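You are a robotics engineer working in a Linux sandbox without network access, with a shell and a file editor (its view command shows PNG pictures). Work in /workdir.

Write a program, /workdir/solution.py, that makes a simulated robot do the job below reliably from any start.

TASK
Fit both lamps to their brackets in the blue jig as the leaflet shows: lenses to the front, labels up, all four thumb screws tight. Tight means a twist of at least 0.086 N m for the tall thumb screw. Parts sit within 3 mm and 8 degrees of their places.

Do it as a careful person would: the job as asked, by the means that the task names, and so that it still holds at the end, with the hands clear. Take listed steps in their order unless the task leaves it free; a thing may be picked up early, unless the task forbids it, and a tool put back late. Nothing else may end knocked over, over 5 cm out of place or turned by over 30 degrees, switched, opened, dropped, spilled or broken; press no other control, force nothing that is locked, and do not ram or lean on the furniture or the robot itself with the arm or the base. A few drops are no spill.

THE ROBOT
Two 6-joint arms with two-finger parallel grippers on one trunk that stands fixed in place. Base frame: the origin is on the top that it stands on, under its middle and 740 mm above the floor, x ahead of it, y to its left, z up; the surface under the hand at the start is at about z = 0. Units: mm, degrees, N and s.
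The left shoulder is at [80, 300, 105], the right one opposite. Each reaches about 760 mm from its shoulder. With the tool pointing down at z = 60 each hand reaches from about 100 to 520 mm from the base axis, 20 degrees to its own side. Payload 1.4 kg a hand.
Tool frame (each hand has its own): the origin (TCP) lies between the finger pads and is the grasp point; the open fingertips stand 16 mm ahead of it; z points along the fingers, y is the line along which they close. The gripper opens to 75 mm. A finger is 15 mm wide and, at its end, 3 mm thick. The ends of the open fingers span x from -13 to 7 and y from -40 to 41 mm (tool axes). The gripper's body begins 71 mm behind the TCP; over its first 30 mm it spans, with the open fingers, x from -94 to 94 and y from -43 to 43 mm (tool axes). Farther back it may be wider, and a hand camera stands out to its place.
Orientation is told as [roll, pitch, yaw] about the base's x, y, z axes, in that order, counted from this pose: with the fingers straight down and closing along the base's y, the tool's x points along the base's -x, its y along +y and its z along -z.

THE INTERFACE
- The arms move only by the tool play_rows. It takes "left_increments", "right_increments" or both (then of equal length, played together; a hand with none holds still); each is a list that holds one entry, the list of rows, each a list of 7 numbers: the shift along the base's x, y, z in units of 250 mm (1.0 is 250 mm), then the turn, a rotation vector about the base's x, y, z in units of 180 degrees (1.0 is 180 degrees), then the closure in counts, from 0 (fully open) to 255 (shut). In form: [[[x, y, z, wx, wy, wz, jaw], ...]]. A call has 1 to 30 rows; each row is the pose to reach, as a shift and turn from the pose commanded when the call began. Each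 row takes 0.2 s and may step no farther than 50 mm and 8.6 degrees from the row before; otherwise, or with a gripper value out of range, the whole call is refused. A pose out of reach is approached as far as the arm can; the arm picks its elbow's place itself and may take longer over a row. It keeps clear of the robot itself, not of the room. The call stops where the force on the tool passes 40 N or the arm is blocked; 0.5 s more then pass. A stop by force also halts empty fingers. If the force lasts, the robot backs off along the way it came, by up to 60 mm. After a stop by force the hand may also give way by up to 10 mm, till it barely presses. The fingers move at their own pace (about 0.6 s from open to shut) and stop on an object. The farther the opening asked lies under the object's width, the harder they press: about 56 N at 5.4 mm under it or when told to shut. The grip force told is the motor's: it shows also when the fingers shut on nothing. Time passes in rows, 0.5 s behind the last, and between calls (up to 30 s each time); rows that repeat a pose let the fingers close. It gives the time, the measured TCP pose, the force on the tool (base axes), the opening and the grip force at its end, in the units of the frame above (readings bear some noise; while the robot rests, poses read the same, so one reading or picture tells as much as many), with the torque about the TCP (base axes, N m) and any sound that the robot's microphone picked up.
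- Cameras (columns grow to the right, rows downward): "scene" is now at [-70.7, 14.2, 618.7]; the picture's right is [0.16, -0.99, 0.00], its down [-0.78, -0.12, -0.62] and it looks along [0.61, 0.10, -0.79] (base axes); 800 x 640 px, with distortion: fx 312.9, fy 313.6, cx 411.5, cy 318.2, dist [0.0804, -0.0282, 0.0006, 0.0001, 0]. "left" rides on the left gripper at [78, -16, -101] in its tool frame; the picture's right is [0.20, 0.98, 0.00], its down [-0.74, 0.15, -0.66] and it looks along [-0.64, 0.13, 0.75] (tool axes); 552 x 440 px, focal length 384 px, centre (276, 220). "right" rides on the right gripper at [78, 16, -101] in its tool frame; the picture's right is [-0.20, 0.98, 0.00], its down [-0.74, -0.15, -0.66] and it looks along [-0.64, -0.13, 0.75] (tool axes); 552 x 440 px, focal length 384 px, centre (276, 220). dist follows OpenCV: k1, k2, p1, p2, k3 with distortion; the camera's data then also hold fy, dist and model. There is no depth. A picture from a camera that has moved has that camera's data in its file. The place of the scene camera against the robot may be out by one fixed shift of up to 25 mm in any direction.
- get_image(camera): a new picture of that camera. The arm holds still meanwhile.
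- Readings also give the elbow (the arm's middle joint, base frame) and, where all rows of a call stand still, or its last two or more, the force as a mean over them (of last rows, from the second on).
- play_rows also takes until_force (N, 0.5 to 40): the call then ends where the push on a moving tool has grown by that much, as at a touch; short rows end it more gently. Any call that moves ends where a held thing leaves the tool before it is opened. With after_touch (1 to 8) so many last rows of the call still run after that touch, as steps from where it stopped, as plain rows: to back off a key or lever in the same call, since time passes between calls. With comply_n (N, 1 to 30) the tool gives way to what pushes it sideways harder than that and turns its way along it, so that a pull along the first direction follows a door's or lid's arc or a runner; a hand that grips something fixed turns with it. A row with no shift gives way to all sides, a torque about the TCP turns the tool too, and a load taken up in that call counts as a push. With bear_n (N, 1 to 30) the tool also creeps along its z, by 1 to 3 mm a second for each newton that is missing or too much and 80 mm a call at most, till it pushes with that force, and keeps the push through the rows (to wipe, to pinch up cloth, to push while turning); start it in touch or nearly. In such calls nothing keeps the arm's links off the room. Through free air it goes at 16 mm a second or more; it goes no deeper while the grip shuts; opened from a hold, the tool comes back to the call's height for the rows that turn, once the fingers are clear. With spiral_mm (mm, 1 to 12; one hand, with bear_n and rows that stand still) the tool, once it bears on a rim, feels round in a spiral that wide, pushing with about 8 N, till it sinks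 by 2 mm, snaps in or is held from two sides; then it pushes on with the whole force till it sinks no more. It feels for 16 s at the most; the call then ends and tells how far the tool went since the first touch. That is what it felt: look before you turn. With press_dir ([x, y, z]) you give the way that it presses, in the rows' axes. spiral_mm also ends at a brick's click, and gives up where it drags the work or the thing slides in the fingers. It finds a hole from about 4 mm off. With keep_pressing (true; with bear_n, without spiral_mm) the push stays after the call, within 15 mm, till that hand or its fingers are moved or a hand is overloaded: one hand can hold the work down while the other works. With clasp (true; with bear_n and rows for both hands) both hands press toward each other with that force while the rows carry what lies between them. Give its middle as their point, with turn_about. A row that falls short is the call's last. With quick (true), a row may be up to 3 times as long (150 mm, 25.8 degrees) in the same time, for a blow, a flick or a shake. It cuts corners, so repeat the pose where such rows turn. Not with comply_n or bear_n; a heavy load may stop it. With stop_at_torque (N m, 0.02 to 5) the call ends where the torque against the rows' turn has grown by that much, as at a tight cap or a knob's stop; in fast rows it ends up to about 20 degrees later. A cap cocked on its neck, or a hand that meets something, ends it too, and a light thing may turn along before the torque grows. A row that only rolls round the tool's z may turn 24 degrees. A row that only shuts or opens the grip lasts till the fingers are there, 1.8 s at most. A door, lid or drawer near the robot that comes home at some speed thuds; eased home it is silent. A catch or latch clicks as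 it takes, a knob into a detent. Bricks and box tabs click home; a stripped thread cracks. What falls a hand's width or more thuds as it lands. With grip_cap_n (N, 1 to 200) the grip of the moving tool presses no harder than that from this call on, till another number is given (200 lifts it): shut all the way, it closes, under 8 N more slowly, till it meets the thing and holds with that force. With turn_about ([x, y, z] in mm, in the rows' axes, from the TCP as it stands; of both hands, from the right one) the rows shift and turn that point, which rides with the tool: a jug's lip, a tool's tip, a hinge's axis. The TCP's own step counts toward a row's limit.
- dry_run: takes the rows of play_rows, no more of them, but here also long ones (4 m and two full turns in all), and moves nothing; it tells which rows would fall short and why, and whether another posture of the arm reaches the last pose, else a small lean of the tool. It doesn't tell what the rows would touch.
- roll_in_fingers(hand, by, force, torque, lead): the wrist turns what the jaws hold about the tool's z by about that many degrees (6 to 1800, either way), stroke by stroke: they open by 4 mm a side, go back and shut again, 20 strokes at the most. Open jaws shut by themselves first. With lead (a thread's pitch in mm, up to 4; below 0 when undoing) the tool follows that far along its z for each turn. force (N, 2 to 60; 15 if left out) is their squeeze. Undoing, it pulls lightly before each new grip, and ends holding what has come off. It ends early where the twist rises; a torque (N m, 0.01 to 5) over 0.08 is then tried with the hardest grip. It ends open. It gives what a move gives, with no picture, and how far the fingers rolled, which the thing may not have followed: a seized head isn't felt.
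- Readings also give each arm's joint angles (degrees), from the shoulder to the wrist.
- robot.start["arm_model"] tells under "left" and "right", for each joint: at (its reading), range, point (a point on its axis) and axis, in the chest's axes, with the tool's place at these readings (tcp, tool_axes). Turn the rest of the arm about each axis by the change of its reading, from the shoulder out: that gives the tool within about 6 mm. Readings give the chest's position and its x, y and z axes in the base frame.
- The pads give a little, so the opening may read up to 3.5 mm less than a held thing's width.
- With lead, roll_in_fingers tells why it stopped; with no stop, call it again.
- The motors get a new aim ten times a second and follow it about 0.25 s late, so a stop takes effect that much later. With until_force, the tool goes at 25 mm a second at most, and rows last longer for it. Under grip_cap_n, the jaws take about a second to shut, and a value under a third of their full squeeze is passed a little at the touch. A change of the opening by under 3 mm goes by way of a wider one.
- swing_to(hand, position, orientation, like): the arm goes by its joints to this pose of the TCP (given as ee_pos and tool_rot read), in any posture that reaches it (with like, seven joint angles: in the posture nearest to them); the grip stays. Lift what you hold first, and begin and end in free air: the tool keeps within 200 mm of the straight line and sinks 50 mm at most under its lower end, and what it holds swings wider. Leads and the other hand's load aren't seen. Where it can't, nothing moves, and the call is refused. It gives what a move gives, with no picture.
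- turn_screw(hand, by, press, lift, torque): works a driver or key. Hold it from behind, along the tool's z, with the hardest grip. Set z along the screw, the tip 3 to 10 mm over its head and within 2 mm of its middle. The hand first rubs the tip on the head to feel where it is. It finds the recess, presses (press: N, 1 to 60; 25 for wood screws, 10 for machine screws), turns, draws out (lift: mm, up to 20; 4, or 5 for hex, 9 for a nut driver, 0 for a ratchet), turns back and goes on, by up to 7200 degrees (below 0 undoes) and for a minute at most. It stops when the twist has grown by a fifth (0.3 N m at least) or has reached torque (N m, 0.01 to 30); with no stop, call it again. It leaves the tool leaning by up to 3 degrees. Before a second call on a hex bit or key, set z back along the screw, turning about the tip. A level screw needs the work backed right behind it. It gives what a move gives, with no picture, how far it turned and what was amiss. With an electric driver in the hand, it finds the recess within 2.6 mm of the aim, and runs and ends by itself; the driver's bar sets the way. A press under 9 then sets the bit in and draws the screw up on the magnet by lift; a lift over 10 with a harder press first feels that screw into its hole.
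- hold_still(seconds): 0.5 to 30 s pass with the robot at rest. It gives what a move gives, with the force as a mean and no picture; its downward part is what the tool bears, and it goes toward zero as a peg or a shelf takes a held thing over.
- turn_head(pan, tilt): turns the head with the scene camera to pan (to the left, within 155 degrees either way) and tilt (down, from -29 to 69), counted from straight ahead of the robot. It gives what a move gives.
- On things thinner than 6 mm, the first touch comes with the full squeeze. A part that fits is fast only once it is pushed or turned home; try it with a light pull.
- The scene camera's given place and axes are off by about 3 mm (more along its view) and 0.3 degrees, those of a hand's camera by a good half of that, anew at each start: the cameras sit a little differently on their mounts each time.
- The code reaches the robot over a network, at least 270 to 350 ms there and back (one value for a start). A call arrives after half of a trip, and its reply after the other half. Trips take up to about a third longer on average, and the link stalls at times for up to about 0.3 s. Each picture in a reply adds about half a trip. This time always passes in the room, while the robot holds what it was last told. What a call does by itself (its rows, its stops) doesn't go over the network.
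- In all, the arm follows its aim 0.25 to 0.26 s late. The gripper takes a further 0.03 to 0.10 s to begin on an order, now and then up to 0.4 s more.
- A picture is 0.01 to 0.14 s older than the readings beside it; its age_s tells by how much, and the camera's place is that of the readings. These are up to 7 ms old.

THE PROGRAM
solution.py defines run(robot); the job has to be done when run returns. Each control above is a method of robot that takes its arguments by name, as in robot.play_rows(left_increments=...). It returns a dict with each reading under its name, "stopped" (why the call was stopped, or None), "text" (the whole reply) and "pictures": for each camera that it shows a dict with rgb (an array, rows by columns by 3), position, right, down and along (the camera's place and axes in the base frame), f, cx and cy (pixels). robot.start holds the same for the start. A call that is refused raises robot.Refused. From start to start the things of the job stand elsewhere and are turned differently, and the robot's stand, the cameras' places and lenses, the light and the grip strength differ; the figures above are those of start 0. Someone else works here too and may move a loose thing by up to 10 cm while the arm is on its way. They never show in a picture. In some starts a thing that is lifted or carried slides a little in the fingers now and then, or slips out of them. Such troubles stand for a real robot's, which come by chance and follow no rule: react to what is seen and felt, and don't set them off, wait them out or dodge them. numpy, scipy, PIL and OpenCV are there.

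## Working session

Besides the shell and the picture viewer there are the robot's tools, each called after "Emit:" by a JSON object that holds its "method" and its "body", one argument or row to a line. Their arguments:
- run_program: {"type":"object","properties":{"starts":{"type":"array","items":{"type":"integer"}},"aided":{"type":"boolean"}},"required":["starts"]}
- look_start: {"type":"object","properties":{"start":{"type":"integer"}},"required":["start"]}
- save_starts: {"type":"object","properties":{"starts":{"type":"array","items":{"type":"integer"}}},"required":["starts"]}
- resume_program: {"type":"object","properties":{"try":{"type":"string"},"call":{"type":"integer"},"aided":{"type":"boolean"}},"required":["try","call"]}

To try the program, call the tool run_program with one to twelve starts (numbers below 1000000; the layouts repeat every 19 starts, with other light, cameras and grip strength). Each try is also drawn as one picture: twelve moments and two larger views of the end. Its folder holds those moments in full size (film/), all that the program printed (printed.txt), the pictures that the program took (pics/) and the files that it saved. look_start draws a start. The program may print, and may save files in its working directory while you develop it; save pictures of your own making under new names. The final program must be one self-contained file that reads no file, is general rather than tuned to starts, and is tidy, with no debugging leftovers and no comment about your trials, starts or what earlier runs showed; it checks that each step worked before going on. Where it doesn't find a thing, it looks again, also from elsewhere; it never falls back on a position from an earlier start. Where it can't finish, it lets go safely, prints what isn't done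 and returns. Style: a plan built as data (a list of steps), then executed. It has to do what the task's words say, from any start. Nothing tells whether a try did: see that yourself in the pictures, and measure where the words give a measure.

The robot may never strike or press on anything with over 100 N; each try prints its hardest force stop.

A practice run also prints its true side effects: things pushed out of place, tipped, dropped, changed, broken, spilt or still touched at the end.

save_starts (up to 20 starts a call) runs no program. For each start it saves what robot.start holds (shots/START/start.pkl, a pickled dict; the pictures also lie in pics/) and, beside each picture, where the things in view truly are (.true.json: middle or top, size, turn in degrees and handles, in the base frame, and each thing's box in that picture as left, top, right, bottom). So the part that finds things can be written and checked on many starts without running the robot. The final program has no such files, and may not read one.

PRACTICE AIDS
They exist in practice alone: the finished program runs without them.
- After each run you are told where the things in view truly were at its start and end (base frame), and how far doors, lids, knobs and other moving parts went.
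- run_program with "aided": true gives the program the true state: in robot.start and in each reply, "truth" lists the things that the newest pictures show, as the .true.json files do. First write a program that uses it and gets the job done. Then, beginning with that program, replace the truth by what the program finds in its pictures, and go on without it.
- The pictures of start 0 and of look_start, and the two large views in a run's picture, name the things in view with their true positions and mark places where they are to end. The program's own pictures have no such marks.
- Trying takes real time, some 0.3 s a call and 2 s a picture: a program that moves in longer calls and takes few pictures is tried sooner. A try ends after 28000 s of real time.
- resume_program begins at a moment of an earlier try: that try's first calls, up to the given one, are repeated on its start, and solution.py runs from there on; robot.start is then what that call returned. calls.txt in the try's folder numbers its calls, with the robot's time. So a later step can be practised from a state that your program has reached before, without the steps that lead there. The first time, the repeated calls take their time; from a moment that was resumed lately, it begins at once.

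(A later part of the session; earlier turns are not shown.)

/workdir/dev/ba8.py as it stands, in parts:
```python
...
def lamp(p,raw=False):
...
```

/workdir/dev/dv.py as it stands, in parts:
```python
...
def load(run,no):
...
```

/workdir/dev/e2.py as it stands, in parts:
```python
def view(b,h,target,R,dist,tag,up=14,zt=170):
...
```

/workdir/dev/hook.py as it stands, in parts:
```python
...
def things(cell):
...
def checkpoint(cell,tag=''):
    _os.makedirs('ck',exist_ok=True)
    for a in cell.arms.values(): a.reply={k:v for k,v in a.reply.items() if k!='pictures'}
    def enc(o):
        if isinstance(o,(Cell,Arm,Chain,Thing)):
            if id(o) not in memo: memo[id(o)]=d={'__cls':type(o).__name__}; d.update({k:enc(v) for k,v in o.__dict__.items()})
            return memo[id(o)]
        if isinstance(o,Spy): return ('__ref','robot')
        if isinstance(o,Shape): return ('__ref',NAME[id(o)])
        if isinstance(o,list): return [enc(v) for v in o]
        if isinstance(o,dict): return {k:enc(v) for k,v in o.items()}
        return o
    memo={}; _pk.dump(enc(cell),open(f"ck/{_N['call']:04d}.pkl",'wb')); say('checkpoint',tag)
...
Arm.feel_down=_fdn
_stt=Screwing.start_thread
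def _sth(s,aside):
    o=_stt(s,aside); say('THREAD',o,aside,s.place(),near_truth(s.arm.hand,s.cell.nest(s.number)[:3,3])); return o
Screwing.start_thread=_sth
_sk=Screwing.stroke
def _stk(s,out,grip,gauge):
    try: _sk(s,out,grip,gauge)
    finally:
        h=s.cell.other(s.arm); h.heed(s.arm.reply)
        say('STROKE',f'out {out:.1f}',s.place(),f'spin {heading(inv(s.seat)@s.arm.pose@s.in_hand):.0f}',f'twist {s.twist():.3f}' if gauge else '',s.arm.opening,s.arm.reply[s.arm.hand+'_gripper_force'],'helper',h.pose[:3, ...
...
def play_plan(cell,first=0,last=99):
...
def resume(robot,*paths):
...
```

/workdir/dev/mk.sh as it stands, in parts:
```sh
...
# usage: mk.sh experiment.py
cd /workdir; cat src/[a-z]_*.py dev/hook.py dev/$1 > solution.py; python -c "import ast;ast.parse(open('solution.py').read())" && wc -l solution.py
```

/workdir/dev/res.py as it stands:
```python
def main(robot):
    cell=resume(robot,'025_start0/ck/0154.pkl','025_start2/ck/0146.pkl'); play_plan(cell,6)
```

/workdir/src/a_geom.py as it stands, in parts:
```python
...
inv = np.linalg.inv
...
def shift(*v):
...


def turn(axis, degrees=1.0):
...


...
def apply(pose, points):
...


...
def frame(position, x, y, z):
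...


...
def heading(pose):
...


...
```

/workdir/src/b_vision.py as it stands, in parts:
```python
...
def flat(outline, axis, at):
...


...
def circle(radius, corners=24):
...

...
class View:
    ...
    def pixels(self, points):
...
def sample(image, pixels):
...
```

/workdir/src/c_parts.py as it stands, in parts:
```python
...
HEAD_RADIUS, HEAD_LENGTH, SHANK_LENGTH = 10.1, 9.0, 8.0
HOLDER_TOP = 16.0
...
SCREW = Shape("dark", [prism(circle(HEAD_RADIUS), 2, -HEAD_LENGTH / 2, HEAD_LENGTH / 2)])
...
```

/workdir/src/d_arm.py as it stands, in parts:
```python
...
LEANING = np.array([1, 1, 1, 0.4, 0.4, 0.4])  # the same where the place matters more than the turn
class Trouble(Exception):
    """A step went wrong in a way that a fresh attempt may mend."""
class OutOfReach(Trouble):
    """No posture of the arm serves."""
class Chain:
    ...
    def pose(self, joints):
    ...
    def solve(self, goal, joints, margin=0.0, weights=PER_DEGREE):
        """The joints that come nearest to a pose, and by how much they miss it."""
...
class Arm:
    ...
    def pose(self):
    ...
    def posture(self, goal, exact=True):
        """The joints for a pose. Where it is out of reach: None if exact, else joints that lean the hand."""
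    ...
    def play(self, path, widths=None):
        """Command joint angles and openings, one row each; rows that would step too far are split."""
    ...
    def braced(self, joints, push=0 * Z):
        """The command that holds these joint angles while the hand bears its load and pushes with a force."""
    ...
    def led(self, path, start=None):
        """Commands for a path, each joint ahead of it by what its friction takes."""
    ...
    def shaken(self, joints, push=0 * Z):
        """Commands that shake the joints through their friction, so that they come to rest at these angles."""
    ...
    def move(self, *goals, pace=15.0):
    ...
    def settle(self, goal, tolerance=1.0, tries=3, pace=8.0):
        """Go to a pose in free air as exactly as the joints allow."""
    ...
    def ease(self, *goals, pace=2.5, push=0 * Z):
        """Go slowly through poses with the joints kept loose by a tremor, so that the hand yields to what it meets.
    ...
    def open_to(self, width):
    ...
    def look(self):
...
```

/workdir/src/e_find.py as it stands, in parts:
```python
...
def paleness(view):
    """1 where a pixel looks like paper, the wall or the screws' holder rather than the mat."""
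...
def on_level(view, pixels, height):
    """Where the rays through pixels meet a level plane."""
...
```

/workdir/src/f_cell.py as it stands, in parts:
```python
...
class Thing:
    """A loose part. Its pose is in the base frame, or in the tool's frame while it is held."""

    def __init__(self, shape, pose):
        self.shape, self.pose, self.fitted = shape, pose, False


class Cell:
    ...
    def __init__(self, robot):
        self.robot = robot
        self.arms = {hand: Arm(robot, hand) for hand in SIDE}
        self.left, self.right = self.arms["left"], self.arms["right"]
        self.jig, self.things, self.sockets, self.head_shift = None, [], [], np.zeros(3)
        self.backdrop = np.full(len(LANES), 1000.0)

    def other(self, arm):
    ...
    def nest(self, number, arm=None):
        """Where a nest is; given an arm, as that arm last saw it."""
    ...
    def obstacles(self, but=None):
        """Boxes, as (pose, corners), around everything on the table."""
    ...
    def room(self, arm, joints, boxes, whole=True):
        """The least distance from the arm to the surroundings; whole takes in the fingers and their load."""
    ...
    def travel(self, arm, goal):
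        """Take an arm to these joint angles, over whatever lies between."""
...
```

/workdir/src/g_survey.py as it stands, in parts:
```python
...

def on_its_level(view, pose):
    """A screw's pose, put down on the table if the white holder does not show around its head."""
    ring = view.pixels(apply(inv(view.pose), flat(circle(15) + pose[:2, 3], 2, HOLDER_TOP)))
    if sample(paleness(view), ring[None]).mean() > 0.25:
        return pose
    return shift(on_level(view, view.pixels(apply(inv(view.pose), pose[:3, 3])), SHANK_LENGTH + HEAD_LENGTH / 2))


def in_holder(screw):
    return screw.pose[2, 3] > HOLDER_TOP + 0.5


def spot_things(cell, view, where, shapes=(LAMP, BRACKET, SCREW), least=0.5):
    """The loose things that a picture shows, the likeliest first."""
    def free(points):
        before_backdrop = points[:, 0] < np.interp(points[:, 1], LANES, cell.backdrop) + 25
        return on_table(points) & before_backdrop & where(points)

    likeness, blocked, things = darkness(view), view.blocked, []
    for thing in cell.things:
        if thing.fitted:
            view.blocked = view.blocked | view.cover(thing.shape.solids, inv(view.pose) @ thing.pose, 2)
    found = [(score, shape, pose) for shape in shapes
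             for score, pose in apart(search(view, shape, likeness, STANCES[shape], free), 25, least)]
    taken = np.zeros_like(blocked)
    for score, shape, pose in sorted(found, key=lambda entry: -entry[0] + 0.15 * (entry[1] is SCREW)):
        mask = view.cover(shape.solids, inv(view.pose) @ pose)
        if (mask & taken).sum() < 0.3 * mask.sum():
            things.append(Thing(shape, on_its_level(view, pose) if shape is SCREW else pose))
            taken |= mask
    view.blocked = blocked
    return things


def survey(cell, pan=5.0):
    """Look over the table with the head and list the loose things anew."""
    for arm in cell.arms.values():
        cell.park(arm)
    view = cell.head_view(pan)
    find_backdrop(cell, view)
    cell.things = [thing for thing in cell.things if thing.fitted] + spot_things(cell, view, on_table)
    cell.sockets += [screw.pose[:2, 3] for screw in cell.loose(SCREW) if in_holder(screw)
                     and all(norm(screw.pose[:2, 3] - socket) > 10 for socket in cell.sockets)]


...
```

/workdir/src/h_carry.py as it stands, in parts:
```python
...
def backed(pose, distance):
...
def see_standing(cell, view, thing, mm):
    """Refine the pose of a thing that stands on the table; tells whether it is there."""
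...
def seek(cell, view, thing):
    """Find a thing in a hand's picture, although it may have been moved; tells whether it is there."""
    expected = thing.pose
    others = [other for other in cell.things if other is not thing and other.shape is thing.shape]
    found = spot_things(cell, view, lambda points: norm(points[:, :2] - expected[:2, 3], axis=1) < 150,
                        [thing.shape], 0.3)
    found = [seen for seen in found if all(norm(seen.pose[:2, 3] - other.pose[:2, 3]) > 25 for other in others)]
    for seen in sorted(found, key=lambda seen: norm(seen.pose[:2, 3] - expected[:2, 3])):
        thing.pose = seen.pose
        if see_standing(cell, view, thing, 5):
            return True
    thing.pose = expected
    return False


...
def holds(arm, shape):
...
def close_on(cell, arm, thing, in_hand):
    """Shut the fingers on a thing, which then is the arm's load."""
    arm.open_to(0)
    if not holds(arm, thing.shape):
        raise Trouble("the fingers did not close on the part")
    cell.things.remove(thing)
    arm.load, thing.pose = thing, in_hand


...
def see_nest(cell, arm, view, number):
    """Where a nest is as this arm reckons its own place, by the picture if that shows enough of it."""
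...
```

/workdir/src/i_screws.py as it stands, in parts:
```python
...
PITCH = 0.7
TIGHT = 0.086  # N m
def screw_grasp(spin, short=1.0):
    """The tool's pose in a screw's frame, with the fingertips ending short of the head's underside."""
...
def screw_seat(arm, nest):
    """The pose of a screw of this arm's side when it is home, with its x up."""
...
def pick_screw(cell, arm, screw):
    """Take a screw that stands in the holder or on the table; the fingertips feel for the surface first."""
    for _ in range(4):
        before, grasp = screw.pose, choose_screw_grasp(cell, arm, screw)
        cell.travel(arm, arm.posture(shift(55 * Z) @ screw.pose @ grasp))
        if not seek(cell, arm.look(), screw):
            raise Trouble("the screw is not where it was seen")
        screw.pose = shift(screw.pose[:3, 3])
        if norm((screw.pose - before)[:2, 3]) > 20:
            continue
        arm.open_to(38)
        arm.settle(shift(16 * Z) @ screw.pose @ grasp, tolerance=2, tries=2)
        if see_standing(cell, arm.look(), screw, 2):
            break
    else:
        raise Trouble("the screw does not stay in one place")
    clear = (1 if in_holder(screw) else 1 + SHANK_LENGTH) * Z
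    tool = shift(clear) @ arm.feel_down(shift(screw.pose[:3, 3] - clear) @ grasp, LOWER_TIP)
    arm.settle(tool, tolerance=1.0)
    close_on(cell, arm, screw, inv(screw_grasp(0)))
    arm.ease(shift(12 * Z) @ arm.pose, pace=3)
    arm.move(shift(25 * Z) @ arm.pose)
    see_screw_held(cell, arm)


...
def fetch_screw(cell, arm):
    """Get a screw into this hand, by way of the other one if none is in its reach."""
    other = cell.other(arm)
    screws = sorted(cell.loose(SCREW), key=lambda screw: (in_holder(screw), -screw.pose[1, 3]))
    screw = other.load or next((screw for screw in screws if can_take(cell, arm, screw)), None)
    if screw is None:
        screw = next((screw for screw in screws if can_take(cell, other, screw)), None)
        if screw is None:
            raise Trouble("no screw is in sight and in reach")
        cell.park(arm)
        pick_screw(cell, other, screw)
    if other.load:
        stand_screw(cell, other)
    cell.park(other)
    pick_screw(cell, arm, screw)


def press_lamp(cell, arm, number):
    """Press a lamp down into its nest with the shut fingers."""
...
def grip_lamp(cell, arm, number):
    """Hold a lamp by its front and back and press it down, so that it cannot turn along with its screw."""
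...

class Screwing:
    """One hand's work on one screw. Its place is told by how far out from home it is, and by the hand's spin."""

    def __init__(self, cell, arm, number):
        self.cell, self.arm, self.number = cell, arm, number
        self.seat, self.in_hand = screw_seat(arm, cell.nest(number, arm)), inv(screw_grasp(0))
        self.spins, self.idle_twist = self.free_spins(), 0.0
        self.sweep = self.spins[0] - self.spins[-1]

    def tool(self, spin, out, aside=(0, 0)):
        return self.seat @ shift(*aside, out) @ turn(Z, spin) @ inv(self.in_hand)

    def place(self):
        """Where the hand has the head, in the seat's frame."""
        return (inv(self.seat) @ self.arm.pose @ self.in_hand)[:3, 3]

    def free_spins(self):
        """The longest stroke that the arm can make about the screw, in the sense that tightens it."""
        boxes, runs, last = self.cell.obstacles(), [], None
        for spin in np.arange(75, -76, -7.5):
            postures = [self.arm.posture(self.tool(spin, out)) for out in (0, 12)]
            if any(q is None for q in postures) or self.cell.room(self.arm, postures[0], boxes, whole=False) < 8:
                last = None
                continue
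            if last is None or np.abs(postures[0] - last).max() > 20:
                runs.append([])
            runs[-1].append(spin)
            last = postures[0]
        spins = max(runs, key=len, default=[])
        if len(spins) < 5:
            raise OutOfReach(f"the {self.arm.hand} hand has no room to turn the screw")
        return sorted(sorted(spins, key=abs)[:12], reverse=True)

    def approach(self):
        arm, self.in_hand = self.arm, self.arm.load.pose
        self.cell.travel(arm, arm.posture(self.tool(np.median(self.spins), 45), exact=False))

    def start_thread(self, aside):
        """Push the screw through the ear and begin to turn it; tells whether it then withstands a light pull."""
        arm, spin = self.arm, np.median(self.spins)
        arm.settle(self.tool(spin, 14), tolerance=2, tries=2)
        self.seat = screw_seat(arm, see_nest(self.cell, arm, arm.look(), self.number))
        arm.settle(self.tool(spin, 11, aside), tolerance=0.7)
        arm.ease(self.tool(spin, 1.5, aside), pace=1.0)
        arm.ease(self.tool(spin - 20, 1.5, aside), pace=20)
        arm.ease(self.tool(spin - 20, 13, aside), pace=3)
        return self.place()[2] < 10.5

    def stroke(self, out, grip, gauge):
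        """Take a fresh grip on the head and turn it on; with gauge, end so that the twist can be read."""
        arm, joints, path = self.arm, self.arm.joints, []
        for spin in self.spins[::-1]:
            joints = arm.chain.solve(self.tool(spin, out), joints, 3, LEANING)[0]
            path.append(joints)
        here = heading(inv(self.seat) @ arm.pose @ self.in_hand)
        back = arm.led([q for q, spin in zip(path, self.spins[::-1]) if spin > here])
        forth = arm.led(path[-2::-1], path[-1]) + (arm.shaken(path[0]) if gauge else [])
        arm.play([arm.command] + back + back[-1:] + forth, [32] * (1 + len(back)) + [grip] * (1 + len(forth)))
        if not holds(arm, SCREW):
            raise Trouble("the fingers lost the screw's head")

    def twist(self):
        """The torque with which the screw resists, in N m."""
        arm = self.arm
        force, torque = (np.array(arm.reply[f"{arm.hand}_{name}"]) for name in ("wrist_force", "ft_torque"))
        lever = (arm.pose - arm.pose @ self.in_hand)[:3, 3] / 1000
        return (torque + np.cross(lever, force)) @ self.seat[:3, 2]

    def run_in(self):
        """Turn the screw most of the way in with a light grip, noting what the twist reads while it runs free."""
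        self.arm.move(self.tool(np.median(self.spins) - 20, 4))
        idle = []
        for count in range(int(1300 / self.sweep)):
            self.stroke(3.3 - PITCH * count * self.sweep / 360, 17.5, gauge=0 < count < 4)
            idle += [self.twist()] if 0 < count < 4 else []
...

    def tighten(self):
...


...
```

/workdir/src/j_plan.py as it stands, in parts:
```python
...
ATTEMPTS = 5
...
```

```bash
cd /workdir
python - <<'E'
import re
def sub(f,a,b,n=1):
    s=open('src/'+f).read(); assert s.count(a)>=1,(f,a); open('src/'+f,'w').write(s.replace(a,b) if n==0 else s.replace(a,b,n))
sub('f_cell.py','''    def __init__(self, shape, pose):
        self.shape, self.pose, self.fitted = shape, pose, False''','''    def __init__(self, shape, pose, in_holder=False):
        self.shape, self.pose, self.in_holder, self.fitted = shape, pose, in_holder, False''')
sub('f_cell.py','''self.jig, self.things, self.sockets, self.head_shift = None, [], [], np.zeros(3)''','''self.jig, self.things, self.sockets, self.screwings, self.head_shift = None, [], [], {}, np.zeros(3)''')
sub('g_survey.py','''def on_its_level(view, pose):
    """A screw's pose, put down on the table if the white holder does not show around its head."""
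    ring = view.pixels(apply(inv(view.pose), flat(circle(15) + pose[:2, 3], 2, HOLDER_TOP)))
    if sample(paleness(view), ring[None]).mean() > 0.25:
        return pose
    return shift(on_level(view, view.pixels(apply(inv(view.pose), pose[:3, 3])), SHANK_LENGTH + HEAD_LENGTH / 2))


def in_holder(screw):
    return screw.pose[2, 3] > HOLDER_TOP + 0.5
''','''def on_its_level(view, pose):
    """The screw seen at a pose: in the white holder if that shows around its head, else on the table."""
    ring = view.pixels(apply(inv(view.pose), flat(circle(15) + pose[:2, 3], 2, HOLDER_TOP)))
    if sample(paleness(view), ring[None]).mean() > 0.25:
        return Thing(SCREW, pose, in_holder=True)
    pixel = view.pixels(apply(inv(view.pose), pose[:3, 3]))
    return Thing(SCREW, shift(on_level(view, pixel, SHANK_LENGTH + HEAD_LENGTH / 2)))
''')
sub('g_survey.py','things.append(Thing(shape, on_its_level(view, pose) if shape is SCREW else pose))','things.append(on_its_level(view, pose) if shape is SCREW else Thing(shape, pose))')
sub('g_survey.py','if in_holder(screw)','if screw.in_holder')
sub('h_carry.py','''        thing.pose = seen.pose
        if see_standing(cell, view, thing, 5):
            return True''','''        thing.pose = seen.pose
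        if see_standing(cell, view, thing, 5):
            thing.in_holder = seen.in_holder
            return True''')
sub('h_carry.py','arm.load, thing.pose = thing, in_hand','arm.load, thing.pose, thing.in_holder = thing, in_hand, False')
sub('i_screws.py','1 if in_holder(screw) else','1 if screw.in_holder else')
sub('i_screws.py','(in_holder(screw), -screw','(screw.in_holder, -screw')
s=open('src/i_screws.py').read()
a=s.index('class Screwing:')
s=s[:a]+'''class Screwing:
    """One hand's work on one screw. Its place is told by how far out from home it is, and by the hand's spin."""

    def __init__(self, cell, arm, number):
        self.cell, self.arm, self.number = cell, arm, number
        self.seat, self.in_hand = screw_seat(arm, cell.nest(number, arm)), inv(screw_grasp(0))
        self.spins = self.free_spins()
        self.middle, self.sweep = np.median(self.spins), self.spins[0] - self.spins[-1]
        self.screw, self.turned, self.idle_twists = None, 0.0, []

    def tool(self, spin, out, aside=(0, 0)):
        return self.seat @ shift(*aside, out) @ turn(Z, spin) @ inv(self.in_hand)

    def place(self):
        """Where the hand has the head, in the seat's frame."""
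        return (inv(self.seat) @ self.arm.pose @ self.in_hand)[:3, 3]

    def out(self):
        """How far from home the head should be by now."""
        return max(3.3 - PITCH * self.turned / 360, 0.7)

    def free_spins(self):
        """The longest stroke that the arm can make about the screw, in the sense that tightens it."""
        boxes, runs, last = self.cell.obstacles(), [], None
        for spin in np.arange(75, -76, -7.5):
            postures = [self.arm.posture(self.tool(spin, out)) for out in (0, 12)]
            if any(q is None for q in postures) or self.cell.room(self.arm, postures[0], boxes, whole=False) < 8:
                last = None
                continue
            if last is None or np.abs(postures[0] - last).max() > 20:
                runs.append([])
            runs[-1].append(spin)
            last = postures[0]
        spins = max(runs, key=len, default=[])
        if len(spins) < 5:
            raise OutOfReach(f"the {self.arm.hand} hand has no room to turn the screw")
        return sorted(sorted(spins, key=abs)[:12], reverse=True)

    def approach(self):
        arm = self.arm
        self.in_hand = arm.load.pose if arm.load else inv(screw_grasp(0))
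        self.cell.travel(arm, arm.posture(self.tool(self.middle, 45), exact=False))

    def take_aim(self):
        """Come close and see where the nest is from there."""
        arm = self.arm
        arm.settle(self.tool(self.middle, 16), tolerance=2, tries=2)
        self.seat = screw_seat(arm, see_nest(self.cell, arm, arm.look(), self.number))

    def try_thread(self, aside):
        """Push the screw through the ear and begin to turn it; tells whether it then withstands a light pull."""
        arm, end = self.arm, max(self.middle - 30, self.spins[-1])
        self.take_aim()
        arm.settle(self.tool(self.middle, 12, aside), tolerance=0.7)
        arm.ease(self.tool(self.middle, -1.5, aside), pace=1.0)
        arm.ease(self.tool(end, -1.5, aside), pace=25)
        pulled = self.place()[2] + 11
        arm.ease(self.tool(end, pulled, aside), pace=3)
        caught = self.place()[2] < pulled - 2.5
        if caught:
            arm.ease(self.tool(end, pulled - 11, aside), pace=6)
        return caught

    def start_thread(self):
        arm = self.arm
        if not any(self.try_thread(aside) for aside in [(0, 0), (-1.2, 0), (1.2, 0), (0, 1.2), (0, -1.2)]):
            raise Trouble("the screw does not take in its thread")
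        self.screw, self.turned, arm.load = arm.load, 0.0, None
        self.screw.pose, self.screw.fitted, self.in_hand = self.seat, True, inv(screw_grasp(0))
        self.cell.things.append(self.screw)

    def regain_head(self):
        """Bring the open fingers back around the head, and forget the screw if it has fallen out."""
        arm = self.arm
        arm.open_to(40)
        self.take_aim()
        arm.ease(self.tool(self.middle, self.out()), pace=3)
        arm.open_to(17.5)
        if not holds(arm, SCREW):
            self.cell.things.remove(self.screw)
            self.screw = None
            raise Trouble("the screw is no longer in the lamp")

    def stroke(self, grip, gauge):
        """Take a fresh grip on the head and turn it on; with gauge, end so that the twist can be read."""
        arm, joints, path = self.arm, self.arm.joints, []
        for spin in self.spins[::-1]:
            joints = arm.chain.solve(self.tool(spin, self.out()), joints, 3, LEANING)[0]
            path.append(joints)
        here = heading(inv(self.seat) @ arm.pose @ self.in_hand)
        back = arm.led([q for q, spin in zip(path, self.spins[::-1]) if spin > here] or path[-1:])
        forth = arm.led(path[-2::-1], path[-1]) + (arm.shaken(path[0]) if gauge else [])
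        arm.play([arm.command] + back + back[-1:] + forth, [32] * (1 + len(back)) + [grip] * (1 + len(forth)))
        if not holds(arm, SCREW):
            raise Trouble("the fingers lost the screw's head")
        self.turned += self.sweep

    def twist(self):
        """The torque with which the screw resists, in N m."""
        arm = self.arm
        force, torque = (np.array(arm.reply[f"{arm.hand}_{name}"]) for name in ("wrist_force", "ft_torque"))
        lever = (arm.pose - arm.pose @ self.in_hand)[:3, 3] / 1000
        return (torque + np.cross(lever, force)) @ self.seat[:3, 2]

    def run_in(self):
        """Turn the screw most of the way in with a light grip, noting what the twist reads while it runs free."""
        while self.turned < 1250:
            gauge = self.turned > 0 and len(self.idle_twists) < 3
            self.stroke(17.5, gauge)
            self.idle_twists += [self.twist()] if gauge else []

    def tighten(self):
        """Turn on with the full grip till two strokes in a row end with about twice the twist that is asked."""
        last = 0.0
        for _ in range(int(1600 / self.sweep)):
            self.stroke(0, gauge=True)
            twist = self.twist() - np.mean(self.idle_twists)
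            if min(twist, last) > 1.4 * TIGHT and twist + last > 4 * TIGHT:
                return
            last = twist
        raise Trouble("the screw does not get tight")


def back_off(arm):
    """Draw the hand back along its fingers, which first let go of whatever is not their load."""
    if arm.load is None and 5 < arm.opening < 60:
        arm.play([arm.braced(arm.joints)] * 2)
        arm.open_to(arm.opening + 20)
    arm.ease(backed(arm.pose, 16), pace=4)
    arm.move(backed(arm.pose, 30))


def fit_screw(cell, hand, number):
    """Put a screw through an ear into the lamp and tighten it, while the other hand holds the lamp."""
    arm = cell.arms[hand]
    helper = cell.other(arm)
    work = cell.screwings[hand, number] = cell.screwings.get((hand, number)) or Screwing(cell, arm, number)
    if not (arm.load or work.screw):
        fetch_screw(cell, arm)
    work.approach()
    press_lamp(cell, helper, number)
    if work.screw:
        work.regain_head()
    else:
        work.start_thread()
    work.run_in()
    back_off(helper)
    grip_lamp(cell, helper, number)
    work.tighten()
    for each in (arm, helper):
        back_off(each)
        each.open_to(75)


'''
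open('src/i_screws.py','w').write(s)
h=open('dev/hook.py').read()
h=h.replace("_stt=Screwing.start_thread","_stt=Screwing.try_thread").replace("Screwing.start_thread=_sth","Screwing.try_thread=_sth")
h=h.replace("def _stk(s,out,grip,gauge):\n    try: _sk(s,out,grip,gauge)","def _stk(s,grip,gauge):\n    out=s.out()\n    try: _sk(s,grip,gauge)")
h=h.replace("isinstance(o,(Cell,Arm,Chain,Thing))","isinstance(o,(Cell,Arm,Chain,Thing,Screwing))")
h=h.replace("    for a in cell.arms.values():\n        if not hasattr(a,'hull')","    if not hasattr(cell,'screwings'): cell.screwings={}\n    for t in cell.things:\n        if not hasattr(t,'in_holder'): t.in_holder=t.shape is SCREW and t.pose[2,3]>16.5\n    for a in cell.arms.values():\n        if not hasattr(a,'hull')")
open('dev/hook.py','w').write(h)
open('dev/res.py','w').write('''def main(robot):
    global ATTEMPTS; ATTEMPTS=1
    cell=resume(robot,'025_start0/ck/0154.pkl','025_start2/ck/0146.pkl'); play_plan(cell,6,6)
''')
E
dev/mk.sh res.py
```

```text
1707 solution.py
```

Emit:
{"method": "resume_program", "body": {
  "try": "025_start2",
  "call": 146,
  "aided": true
}}

```text
start 2: the program ran to its end; ended at 751 s after 109 calls; force stops 0; side effects: none; picture: runs/028_start2/film.png
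truly, at the start (base frame, mm): steel lamp bracket middle [198.0, -2.0, 28.0], turned -76.0 degrees; taped spot lamp middle [375.0, 105.0, 33.0], turned -104.0 degrees; steel lamp bracket middle [171.0, 203.0, 28.0], turned -35.0 degrees; taped spot lamp middle [417.0, 205.0, 33.0], turned -132.0 degrees; tall thumb screw middle [392.0, -382.0, 17.0], turned -60.0 degrees; tall thumb screw middle [367.0, -339.0, 17.0], turned -60.0 degrees; tall thumb screw middle [342.0, -296.0, 17.0], turned -60.0 degrees; tall thumb screw middle [316.0, -252.0, 17.0], turned -60.0 degrees; screw holder middle [354.0, -317.0, 8.0], turned -60.0 degrees; leaflet middle [597.0, -113.0, 133.0], turned -92.0 degrees
truly, at the end (base frame, mm): steel lamp bracket middle [435.0, -80.0, 90.0], turned -90.0 degrees; taped spot lamp middle [441.0, -79.0, 108.0], turned -90.0 degrees; steel lamp bracket middle [299.0, -80.0, 90.0], turned 90.0 degrees; taped spot lamp middle [305.0, -80.0, 108.0], turned -90.0 degrees; tall thumb screw middle [391.0, -382.0, 17.0], turned -61.0 degrees; tall thumb screw middle [367.0, -339.0, 17.0], turned -61.0 degrees; tall thumb screw middle [343.0, -295.0, 17.0], turned -61.0 degrees; tall thumb screw middle [435.0, -41.0, 108.0], turned 0.0 degrees; leaflet middle [597.0, -113.0, 133.0], turned -92.0 degrees; screw holder middle [355.0, -317.0, 8.0], turned -61.0 degrees
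[255 751s] DONE
```

```bash
cd /workdir; grep -E "FELT|PICKED|STOOD|HELD|THREAD|STROKE|GRIPPED|PRINT|DONE" runs/028_start2/log.txt | cut -c1-330
```

```text
[153 409s]   FELT 0.8
[160 423s] PICKED [-4.12 -0.35 12.52] 19.6 49.8 [ 310.75 -249.03   60.47] [('screw', [320, -251, 58], -60.0, 1)]
[166 450s]   FELT 6.6
[170 456s] STOOD [185.19  20.09  12.5 ] [('screw', [189, 13, 9], -150.0, 0)]
[179 488s]   FELT 0.9
[187 502s] PICKED [-4.82 -0.48 12.12] 19.2 49.6 [184.14  16.87  56.72] [('screw', [188, 13, 47], -150.0, 0)]
[192 529s] HELD [ -6.44 -13.39  92.17] [0.7, -0.2, 12.1]
[202 559s] THREAD True (0, 0) [ 0.46 -0.21  4.23] [('bracket', [435, -79, 91], -90.0, 1), ('lamp', [441, -78, 108], -90.0, 90), ('screw', [435, -37, 108], -180.0, 90)]
[203 566s] STROKE out 3.3 [ 6.15 -3.67 -1.24] spin -44  19.6 17.1 helper [ -5.84 -12.62  92.1 ] 
[206 575s] STROKE out 3.1 [ 6.36 -2.73 -0.77] spin -45 twist 0.042 19.6 17.4 helper [ -5.74 -12.72  92.1 ] [('bracket', [435, -79, 91], -90.0, 1), ('lamp', [441, -79, 108], -91.0, 90), ('screw', [436, -37, 108], 1.0, 90)]
[209 586s] STROKE out 3.0 [ 6.27 -3.07 -1.39] spin -45 twist 0.091 19.6 16.9 helper [ -5.85 -12.82  92.06] [('bracket', [435, -79, 91], -90.0, 1), ('lamp', [441, -79, 108], -91.0, 90), ('screw', [436, -38, 108], -1.0, 90)]
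[212 596s] STROKE out 2.8 [ 5.71 -2.26 -1.55] spin -45 twist 0.081 19.8 23.0 helper [ -5.85 -13.01  92.36] [('bracket', [435, -79, 91], -90.0, 1), ('lamp', [441, -79, 108], -91.0, 90), ('screw', [436, -38, 108], -1.0, 90)]
[213 603s] STROKE out 2.7 [ 6.15 -3.78 -1.34] spin -44  19.6 17.4 helper [ -5.85 -12.92  92.37] 
[214 609s] STROKE out 2.5 [ 6.52 -3.99 -1.81] spin -44  19.8 19.2 helper [ -5.95 -12.92  92.37] 
[215 616s] STROKE out 2.3 [ 5.32 -3.69 -1.82] spin -44  19.8 22.3 helper [ -5.94 -12.72  92.47] 
[217 623s] STROKE out 2.2 [ 5.58 -3.82 -1.79] spin -44  19.8 21.7 helper [ -5.84 -12.82  92.37] [('bracket', [435, -79, 92], -90.0, 2), ('lamp', [441, -78, 108], -90.0, 90), ('screw', [435, -38, 108], 0.0, 90)]
[218 630s] STROKE out 2.0 [ 5.32 -3.71 -1.8 ] spin -44  19.8 22.1 helper [ -5.84 -12.72  92.37] 
[219 636s] STROKE out 1.9 [ 5.51 -3.46 -1.31] spin -44  19.4 20.1 helper [ -5.75 -13.02  92.34] 
[221 643s] STROKE out 1.7 [ 5.99 -3.33 -2.11] spin -44  19.4 21.1 helper [ -5.67 -13.51  92.43] [('bracket', [435, -80, 90], -90.0, 0), ('lamp', [441, -79, 108], -90.0, 90), ('screw', [436, -39, 108], 180.0, 90)]
[222 650s] STROKE out 1.5 [ 5.83 -3.83 -2.62] spin -44  19.8 23.5 helper [ -5.86 -13.31  92.44] 
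[223 657s] STROKE out 1.4 [ 5.23 -3.32 -1.86] spin -44  19.8 19.1 helper [ -5.85 -13.11  92.34] 
[225 664s] STROKE out 1.2 [ 5.57 -3.42 -1.58] spin -44  19.4 19.8 helper [ -5.76 -13.31  92.44] [('bracket', [435, -79, 91], -90.0, 1), ('lamp', [441, -79, 108], -90.0, 90), ('screw', [435, -39, 108], 0.0, 90)]
[226 671s] STROKE out 1.1 [ 5.81 -3.65 -1.82] spin -44  19.6 17.2 helper [ -5.76 -13.41  92.44] 
[227 677s] STROKE out 0.9 [ 6.19 -3.74 -2.12] spin -44  19.6 17.7 helper [ -5.76 -13.41  92.43] 
[236 703s] GRIPPED [  3.41 -19.27  66.57] 47.6 [-2.7, -1.9, 4.5] [('bracket', [436, -80, 90], -90.0, 0), ('lamp', [442, -80, 108], -90.0, 92), ('screw', [436, -40, 109], 180.0, 90)]
[239 713s] STROKE out 0.7 [ 6.03 -2.02 -3.62] spin -44 twist 0.212 19.6 49.8 helper [  3.31 -19.27  66.67] [('bracket', [436, -80, 90], -90.0, 1), ('lamp', [442, -80, 108], -91.0, 92), ('screw', [436, -41, 109], 179.0, 90)]
[242 723s] STROKE out 0.7 [ 6.64 -2.28 -2.82] spin -44 twist 0.229 19.2 50.2 helper [  3.5  -19.18  66.62] [('bracket', [436, -80, 90], -90.0, 1), ('lamp', [442, -79, 108], -90.0, 91), ('screw', [436, -40, 109], 174.0, 90)]
[245 733s] STROKE out 0.7 [ 6.44 -2.16 -3.41] spin -44 twist 0.272 19.6 49.8 helper [  3.3  -19.17  66.62] [('bracket', [436, -80, 90], -90.0, 1), ('lamp', [442, -79, 108], -90.0, 91), ('screw', [436, -41, 109], 0.0, 90)]
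[255 751s] DONE
```

View /workdir/runs/028_start2/film.png

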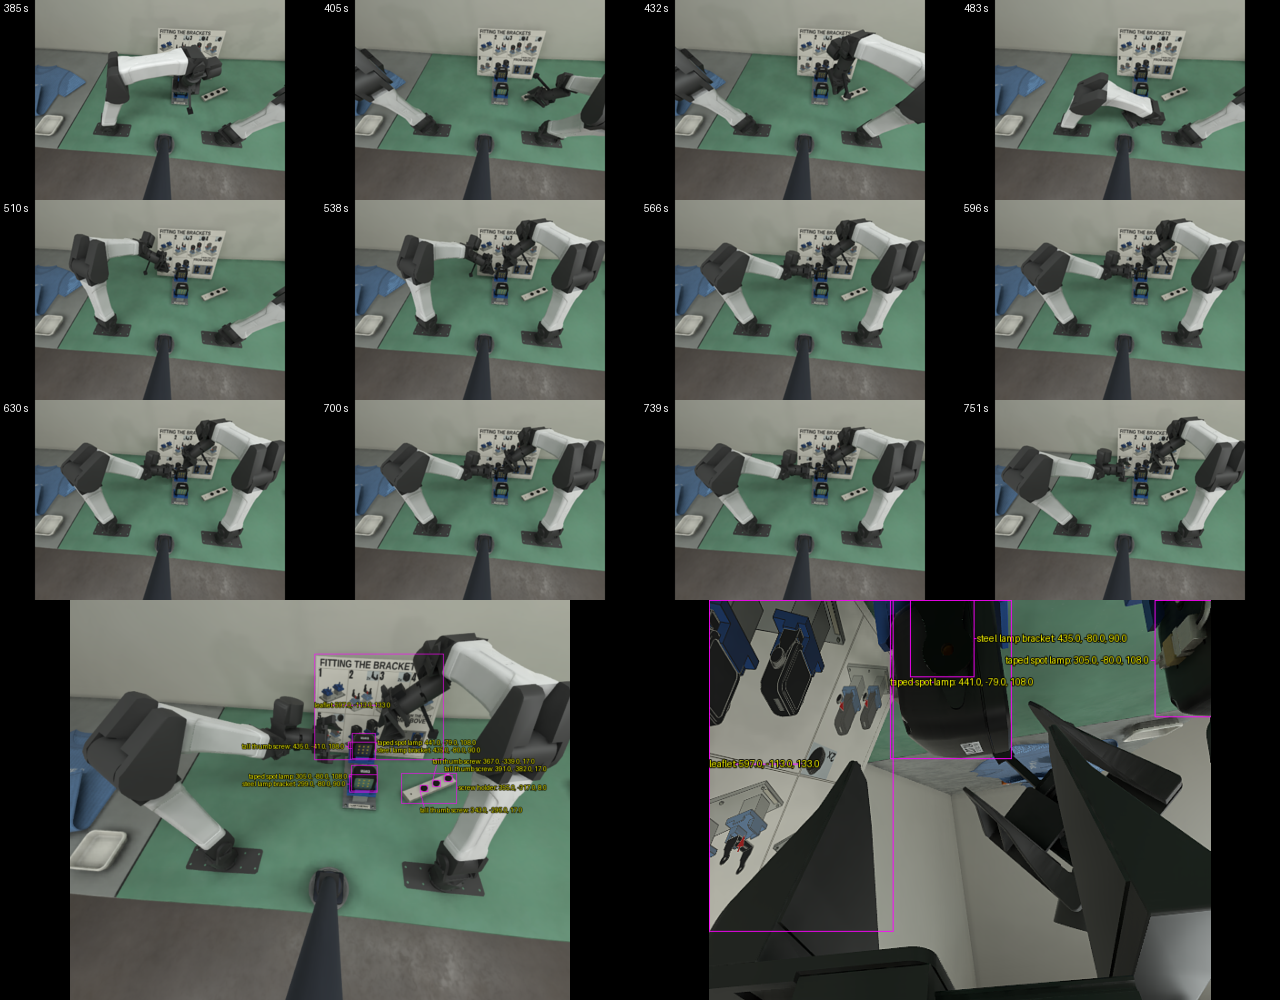

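```bash
cd /workdir
sed -n '/HELD/,/\[212 /p' runs/028_start2/log.txt | cut -c1-200; sed -n '/\[227 /,$p' runs/028_start2/log.txt | cut -c1-200
```

```text
[192 529s] HELD [ -6.44 -13.39  92.17] [0.7, -0.2, 12.1]
[193 533s]     play l 14 at [433.23  -5.93 111.94] q-cmd [-0.19  0.1  -0.04  0.21 -0.05 -0.04] open 19.2 49.6 F [0.1, -0.2, -0.5]
[193 533s]   settle left 1 calls [ 0.49  1.02  0.16  0.01 -0.07  0.07] bias [-0.09 -0.44 -0.25  0.08 -0.15 -0.08]
[194 533s]   sight NEST share 0.86 n 111 at [429.36 -78.9   61.03] moved [-2.48 -0.59 -1.22 -0.56  0.1  -0.33]
[195 538s]     play l 11 at [430.88  -9.44 109.11] q-cmd [-0.22 -0.08  0.02  0.31  0.02 -0.04] open 19.2 49.9 F [-2.4, 0.3, -1.8]
[196 541s]     play l 9 at [430.59 -10.85 108.3 ] q-cmd [-0.1   0.03  0.21 -0.24 -0.09  0.19] open 19.2 50.4 F [-0.1, -0.2, 0.0]
[196 541s]   settle left 2 calls [ 0.02  0.19  0.02 -0.15 -0.09  0.06] bias [-0.01 -0.29 -0.41  0.18 -0.16 -0.08]
[198 550s]     play l 19 at [430.01 -21.44 108.42] q-cmd [-0.21 -0.22 -0.02  0.98  0.37 -0.02] open 19.2 49.9 F [0.6, 0.7, -0.6]
[198 550s]   ease left [-0.41  3.1   0.01  0.51  0.41  0.41] 
[199 554s]     play l 13 at [429.02 -21.37 108.93] q-cmd [-0.37 -0.37 -0.04  1.04 -0.16  0.69] open 19.2 50.2 F [-1.3, 2.4, 0.2]
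[199 554s]   ease left [-0.4   3.16  0.59 -0.01  1.02  0.49] 
[200 557s]     play l 11 at [430.95 -16.24 108.96] q-cmd [ 0.8   0.64 -0.28 -1.19  0.98  0.56] open 19.2 50.0 F [1.1, -3.7, -1.7]
[200 557s]   ease left [ 1.37 -5.87  0.76 -0.27 -0.63  0.25] 
[201 559s]     play l 7 at [429.22 -18.8  108.75] q-cmd [-0.23 -0.39  0.39  0.24  0.03 -0.09] open 19.2 50.6 F [-1.3, 1.3, -0.8]
[201 559s]   ease left [-0.23  2.57  0.45  0.06 -0.04  0.2 ] 
[202 559s] THREAD True (0, 0) [ 0.46 -0.21  4.23] [('bracket', [435, -79, 91], -90.0, 1), ('lamp', [441, -78, 108], -90.0, 90), ('screw', [435, -37, 108], -180.0, 90)]
[203 566s]     play l 23 at [425.32 -24.12 113.79] q-cmd [-0.28  0.34 -1.53  1.29 -2.76  1.6 ] open 19.6 17.1 F [2.2, -0.4, 0.6]
[203 566s] STROKE out 3.3 [ 6.15 -3.67 -1.24] spin -44  19.6 17.1 helper [ -5.84 -12.62  92.1 ] 
[205 575s]     play l 33 at [426.32 -23.65 114.  ] q-cmd [-0.21 -0.14 -0.52  0.02 -2.11  0.13] open 19.6 17.4 F [1.2, 0.1, 0.3]
[206 575s] STROKE out 3.1 [ 6.36 -2.73 -0.77] spin -45 twist 0.042 19.6 17.4 helper [ -5.74 -12.72  92.1 ] [('bracket', [435, -79, 91], -90.0, 1), ('lamp', [441, -79, 108], -91.0, 90), ('screw', [436,
[208 586s]     play l 33 at [426.03 -24.26 113.9 ] q-cmd [-0.28 -0.05 -0.74  0.3  -2.52  0.35] open 19.6 16.9 F [0.3, -0.5, 0.6]
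[209 586s] STROKE out 3.0 [ 6.27 -3.07 -1.39] spin -45 twist 0.091 19.6 16.9 helper [ -5.85 -12.82  92.06] [('bracket', [435, -79, 91], -90.0, 1), ('lamp', [441, -79, 108], -91.0, 90), ('screw', [436,
[211 596s]     play l 33 at [426.8  -24.44 113.4 ] q-cmd [-0.21  0.05 -0.91  0.55 -2.17  0.09] open 19.8 23.0 F [1.0, -0.2, -0.2]
[212 596s] STROKE out 2.8 [ 5.71 -2.26 -1.55] spin -45 twist 0.081 19.8 23.0 helper [ -5.85 -13.01  92.36] [('bracket', [435, -79, 91], -90.0, 1), ('lamp', [441, -79, 108], -91.0, 90), ('screw', [436,
[227 677s]     play l 24 at [425.21 -24.99 113.89] q-cmd [-0.45  0.1  -1.62  1.96 -2.82  1.77] open 19.6 17.7 F [0.8, 0.4, 2.2]
[227 677s] STROKE out 0.9 [ 6.19 -3.74 -2.12] spin -44  19.6 17.7 helper [ -5.76 -13.41  92.43] 
[228 682s]     play r 11 at [ 427.35 -103.04  169.27] q-cmd [-0.1  -0.12 -0.39  0.05  0.11 -0.03] open 0.0 33.5 F [1.1, 0.5, 0.8]
[228 682s]   ease right [ 1.38 -0.66  2.65  0.04 -0.49 -0.12] 
[229 684s]     play r 3 at [ 426.47 -125.18  193.21] q-cmd [ 0.3  -1.44  1.38 -1.19  1.26  0.77] open 0.0 33.5 F [-4.9, 0.7, -3.9]
[229 684s] > grip_lamp
[230 685s]     play r 1 at [ 425.56 -125.56  193.37] q-cmd [ 0.3  -1.35  1.16 -0.73  1.3   0.63] open 71.8 0.0 F [-3.9, 0.2, -2.9]
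[231 690s]     play r 15 at [ 433.   -130.04  160.08] q-cmd [-0.14 -0.16  0.41 -0.05 -0.11  0.21] open 71.8 0.0 F [0.1, 0.0, -1.2]
[231 690s]   settle right 1 calls [-1.26 -0.84 -0.55 -0.    0.18 -0.18] bias [ 0.01 -0.21 -0.41  0.02 -0.13 -0.05]
[232 695s]     play r 15 at [433.69 -96.48 128.43] q-cmd [-0.06  0.13  0.15 -0.01 -0.31  0.03] open 71.8 0.2 F [-0.5, 0.3, -1.5]
[233 698s]     play r 9 at [434.49 -96.68 129.57] q-cmd [-0.06  0.07 -0.04 -0.01 -0.15  0.1 ] open 71.8 0.1 F [-0.7, -0.2, -2.1]
[233 698s]   settle right 2 calls [ 0.04  0.15  0.2   0.08 -0.05 -0.01] bias [ 0.01 -0.19 -0.54  0.11 -0.02 -0.04]
[234 700s]     play r 1 at [435.49 -96.89 130.58] q-cmd [-0.09 -0.08 -0.01 -0.28 -0.03  0.2 ] open 47.6 49.1 F [-0.6, -0.4, 0.5]
[235 703s]     play r 9 at [435.26 -97.58 128.82] q-cmd [-0.08 -1.75 -1.55 -1.92 -3.5  -0.06] open 47.6 49.6 F [-2.7, -1.9, 4.5]
[236 703s] GRIPPED [  3.41 -19.27  66.57] 47.6 [-2.7, -1.9, 4.5] [('bracket', [436, -80, 90], -90.0, 0), ('lamp', [442, -80, 108], -90.0, 92), ('screw', [436, -40, 109], 180.0, 90)]
[238 713s]     play l 33 at [426.92 -26.52 113.67] q-cmd [-0.19  0.03 -0.91  0.36 -1.98  0.99] open 19.6 49.8 F [0.4, 0.3, 1.7]
[239 713s] STROKE out 0.7 [ 6.03 -2.02 -3.62] spin -44 twist 0.212 19.6 49.8 helper [  3.31 -19.27  66.67] [('bracket', [436, -80, 90], -90.0, 1), ('lamp', [442, -80, 108], -91.0, 92), ('screw', [436,
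[241 723s]     play l 33 at [426.63 -25.7  114.26] q-cmd [-0.3  -0.19 -1.01  0.83 -2.04  1.58] open 19.2 50.2 F [0.0, 2.4, 1.0]
[242 723s] STROKE out 0.7 [ 6.64 -2.28 -2.82] spin -44 twist 0.229 19.2 50.2 helper [  3.5  -19.18  66.62] [('bracket', [436, -80, 90], -90.0, 1), ('lamp', [442, -79, 108], -90.0, 91), ('screw', [436,
[244 733s]     play l 33 at [426.73 -26.3  114.06] q-cmd [-0.18 -0.09 -0.94  0.51 -1.84  1.49] open 19.6 49.8 F [0.8, -1.0, 1.3]
[245 733s] STROKE out 0.7 [ 6.44 -2.16 -3.41] spin -44 twist 0.272 19.6 49.8 helper [  3.3  -19.17  66.62] [('bracket', [436, -80, 90], -90.0, 1), ('lamp', [442, -79, 108], -90.0, 91), ('screw', [436,
[246 735s]     play l 2 at [426.34 -26.52 114.36] q-cmd [-0.08 -0.   -0.06  0.04 -0.36  0.2 ] open 19.6 50.0 F [0.8, 0.3, -1.0]
[247 736s]     play l 1 at [426.44 -26.51 114.46] q-cmd [-0.05 -0.02 -0.05  0.03 -0.24  0.25] open 39.6 0.1 F [-0.6, 0.2, -1.1]
[248 739s]     play l 9 at [421.49 -12.93 120.05] q-cmd [ 0.16  0.02 -0.01 -0.16  0.31  0.11] open 39.6 0.1 F [-0.5, 0.1, -0.8]
[248 739s]   ease left [ 0.13 -0.65  0.33 -0.02 -0.1   0.16] 
[249 740s]     play l 3 at [411.43  11.06 134.73] q-cmd [ 0.77  0.92 -1.08 -1.53  1.24  0.74] open 39.6 0.1 F [2.4, -3.2, -0.2]
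[250 742s]     play l 1 at [410.92  10.56 134.43] q-cmd [ 0.88  0.93 -1.09 -1.46  1.29  0.72] open 74.6 0.1 F [0.8, -0.4, -0.5]
[251 743s]     play r 2 at [435.17 -96.89 130.34] q-cmd [ 0.01 -0.14 -0.04 -0.05 -0.18 -0.02] open 47.6 49.4 F [-1.0, 0.0, 0.3]
[252 745s]     play r 1 at [435.27 -96.89 130.44] q-cmd [ 0.01 -0.12 -0.09 -0.02 -0.18 -0.03] open 67.6 0.1 F [-0.1, -0.1, -1.0]
[253 748s]     play r 9 at [ 436.14 -108.41  142.43] q-cmd [-0.03  0.05 -0.24 -0.01  0.05  0.05] open 67.6 0.1 F [1.3, -0.6, 0.0]
[253 748s]   ease right [ 1.05 -0.05  0.84  0.01 -0.18 -0.08] 
[254 750s]     play r 3 at [ 437.04 -131.57  161.75] q-cmd [ 0.32 -0.29  1.32 -1.51  1.34  0.85] open 67.6 0.1 F [-2.6, 0.9, -2.1]
[255 751s]     play r 1 at [ 435.77 -131.16  162.56] q-cmd [ 0.28 -0.22  1.11 -0.99  0.97  0.69] open 74.6 0.0 F [-1.6, 0.5, -2.6]
[255 751s] checkpoint after step 6
[255 751s] DONE
```

```bash
cd /workdir; grep -E "STROKE" runs/025_start0/log.txt | cut -c1-110 | head -30; grep -hE "STROKE" runs/025_start11/log.txt runs/025_start9/log.txt | cut -c1-110 | head -20
```

```text
[194 516s] STROKE out 3.0 [ 1.51 -0.14  1.63] spin -52  19.6 20.8 helper [ -6.64 -15.69  89.41] 
[195 523s] STROKE out 2.8 [ 1.33 -0.31  1.2 ] spin -52  19.6 19.9 helper [ -6.74 -15.79  89.41] 
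[197 531s] STROKE out 2.7 [0.26 0.97 1.81] spin -52  19.6 23.6 helper [ -7.04 -15.49  89.72] [('bracket', [434
[198 538s] STROKE out 2.5 [ 3.65 -3.22 -0.45] spin -52  19.4 22.4 helper [ -7.54 -15.89  89.74] 
[199 545s] STROKE out 2.4 [0.69 0.41 1.75] spin -52  19.6 24.0 helper [ -7.54 -15.79  89.74] 
[201 551s] STROKE out 2.2 [0.67 0.12 1.27] spin -52  19.6 23.4 helper [ -7.64 -15.59  89.94] [('bracket', [435
[202 559s] STROKE out 2.0 [ 1.58 -0.35  0.6 ] spin -52  19.6 20.4 helper [ -7.54 -15.7   89.63] 
[203 566s] STROKE out 1.9 [ 1.52 -0.44  0.38] spin -52  19.5 24.8 helper [ -7.44 -15.79  89.73] 
[205 573s] STROKE out 1.7 [ 1.44 -0.31  0.38] spin -52  19.6 20.6 helper [ -7.44 -15.79  89.63] [('bracket', [
[206 580s] STROKE out 1.6 [ 1.41 -0.73  0.08] spin -52  19.6 21.2 helper [ -7.34 -15.89  89.63] 
[207 587s] STROKE out 1.4 [ 1.06 -0.65 -0.07] spin -52  19.5 24.2 helper [ -7.34 -15.89  89.64] 
[209 593s] STROKE out 1.2 [ 3.08 -2.83 -0.5 ] spin -52  19.4 23.7 helper [ -7.34 -15.89  89.64] [('bracket', [
[210 601s] STROKE out 1.1 [ 1.26 -0.43  0.24] spin -52  19.5 24.6 helper [ -7.44 -15.89  89.63] 
[211 608s] STROKE out 0.9 [ 1.81 -0.91  0.1 ] spin -52  19.6 19.9 helper [ -7.45 -15.99  89.64] 
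[213 614s] STROKE out 0.8 [ 1.7  -0.59  0.11] spin -52  19.5 24.7 helper [ -7.45 -15.99  89.64] [('bracket', [
[216 624s] STROKE out 0.6 [ 1.93 -0.02 -0.86] spin -52 twist 0.019 19.2 56.1 helper [ -8.34 -15.8   89.34] [('
[219 634s] STROKE out 0.5 [1.79 0.77 1.24] spin -53 twist -0.002 19.2 55.8 helper [ -8.35 -15.9   89.36] [('br
[222 644s] STROKE out 0.5 [ 2.53 -0.33  0.33] spin -53 twist -0.041 19.2 56.2 helper [ -8.65 -16.01  89.36] [(
[225 654s] STROKE out 0.5 [ 2.36 -0.52  0.11] spin -53 twist -0.072 19.4 56.2 helper [ -8.75 -16.01  89.36] [(
[228 665s] STROKE out 0.5 [2.31 0.19 0.26] spin -53 twist -0.051 19.5 55.8 helper [-10.25 -16.42  89.6 ] [('br
[231 675s] STROKE out 0.5 [ 4.32 -2.73 -0.9 ] spin -53 twist 0.015 19.1 56.1 helper [-10.25 -16.31  89.7 ] [('
[234 685s] STROKE out 0.5 [1.59 0.71 1.09] spin -53 twist -0.061 19.4 56.0 helper [ -9.05 -16.61  89.58] [('br
[237 694s] STROKE out 0.5 [1.57 1.06 1.45] spin -53 twist -0.024 19.2 56.2 helper [ -9.25 -16.51  89.58] [('br
[240 704s] STROKE out 0.5 [1.82 0.44 0.8 ] spin -53 twist -0.035 19.2 56.3 helper [ -8.65 -16.51  89.56] [('br
[243 714s] STROKE out 0.5 [ 0.71 -1.57  0.27] spin -53 twist 0.005 19.2 55.8 helper [-36.53 -27.63  66.88] [('
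[246 724s] STROKE out 0.5 [1.79 2.62 1.78] spin -53 twist 0.067 19.2 55.9 helper [-40.15 -40.32  41.22] [('bra
[249 735s] STROKE out 0.5 [1.55 2.7  2.29] spin -53 twist -0.087 19.5 55.9 helper [-30.91 -44.55  39.37] [('br
[252 745s] STROKE out 0.5 [ -0.69 -13.17  -0.98] spin -50 twist 0.328 19.2 56.1 helper [-42.56 -49.55  37.64] 
[255 755s] STROKE out 0.5 [ 4.33 -4.1  -0.15] spin -52 twist 0.179 19.2 56.0 helper [-29.34 -47.31  38.29] [('
```

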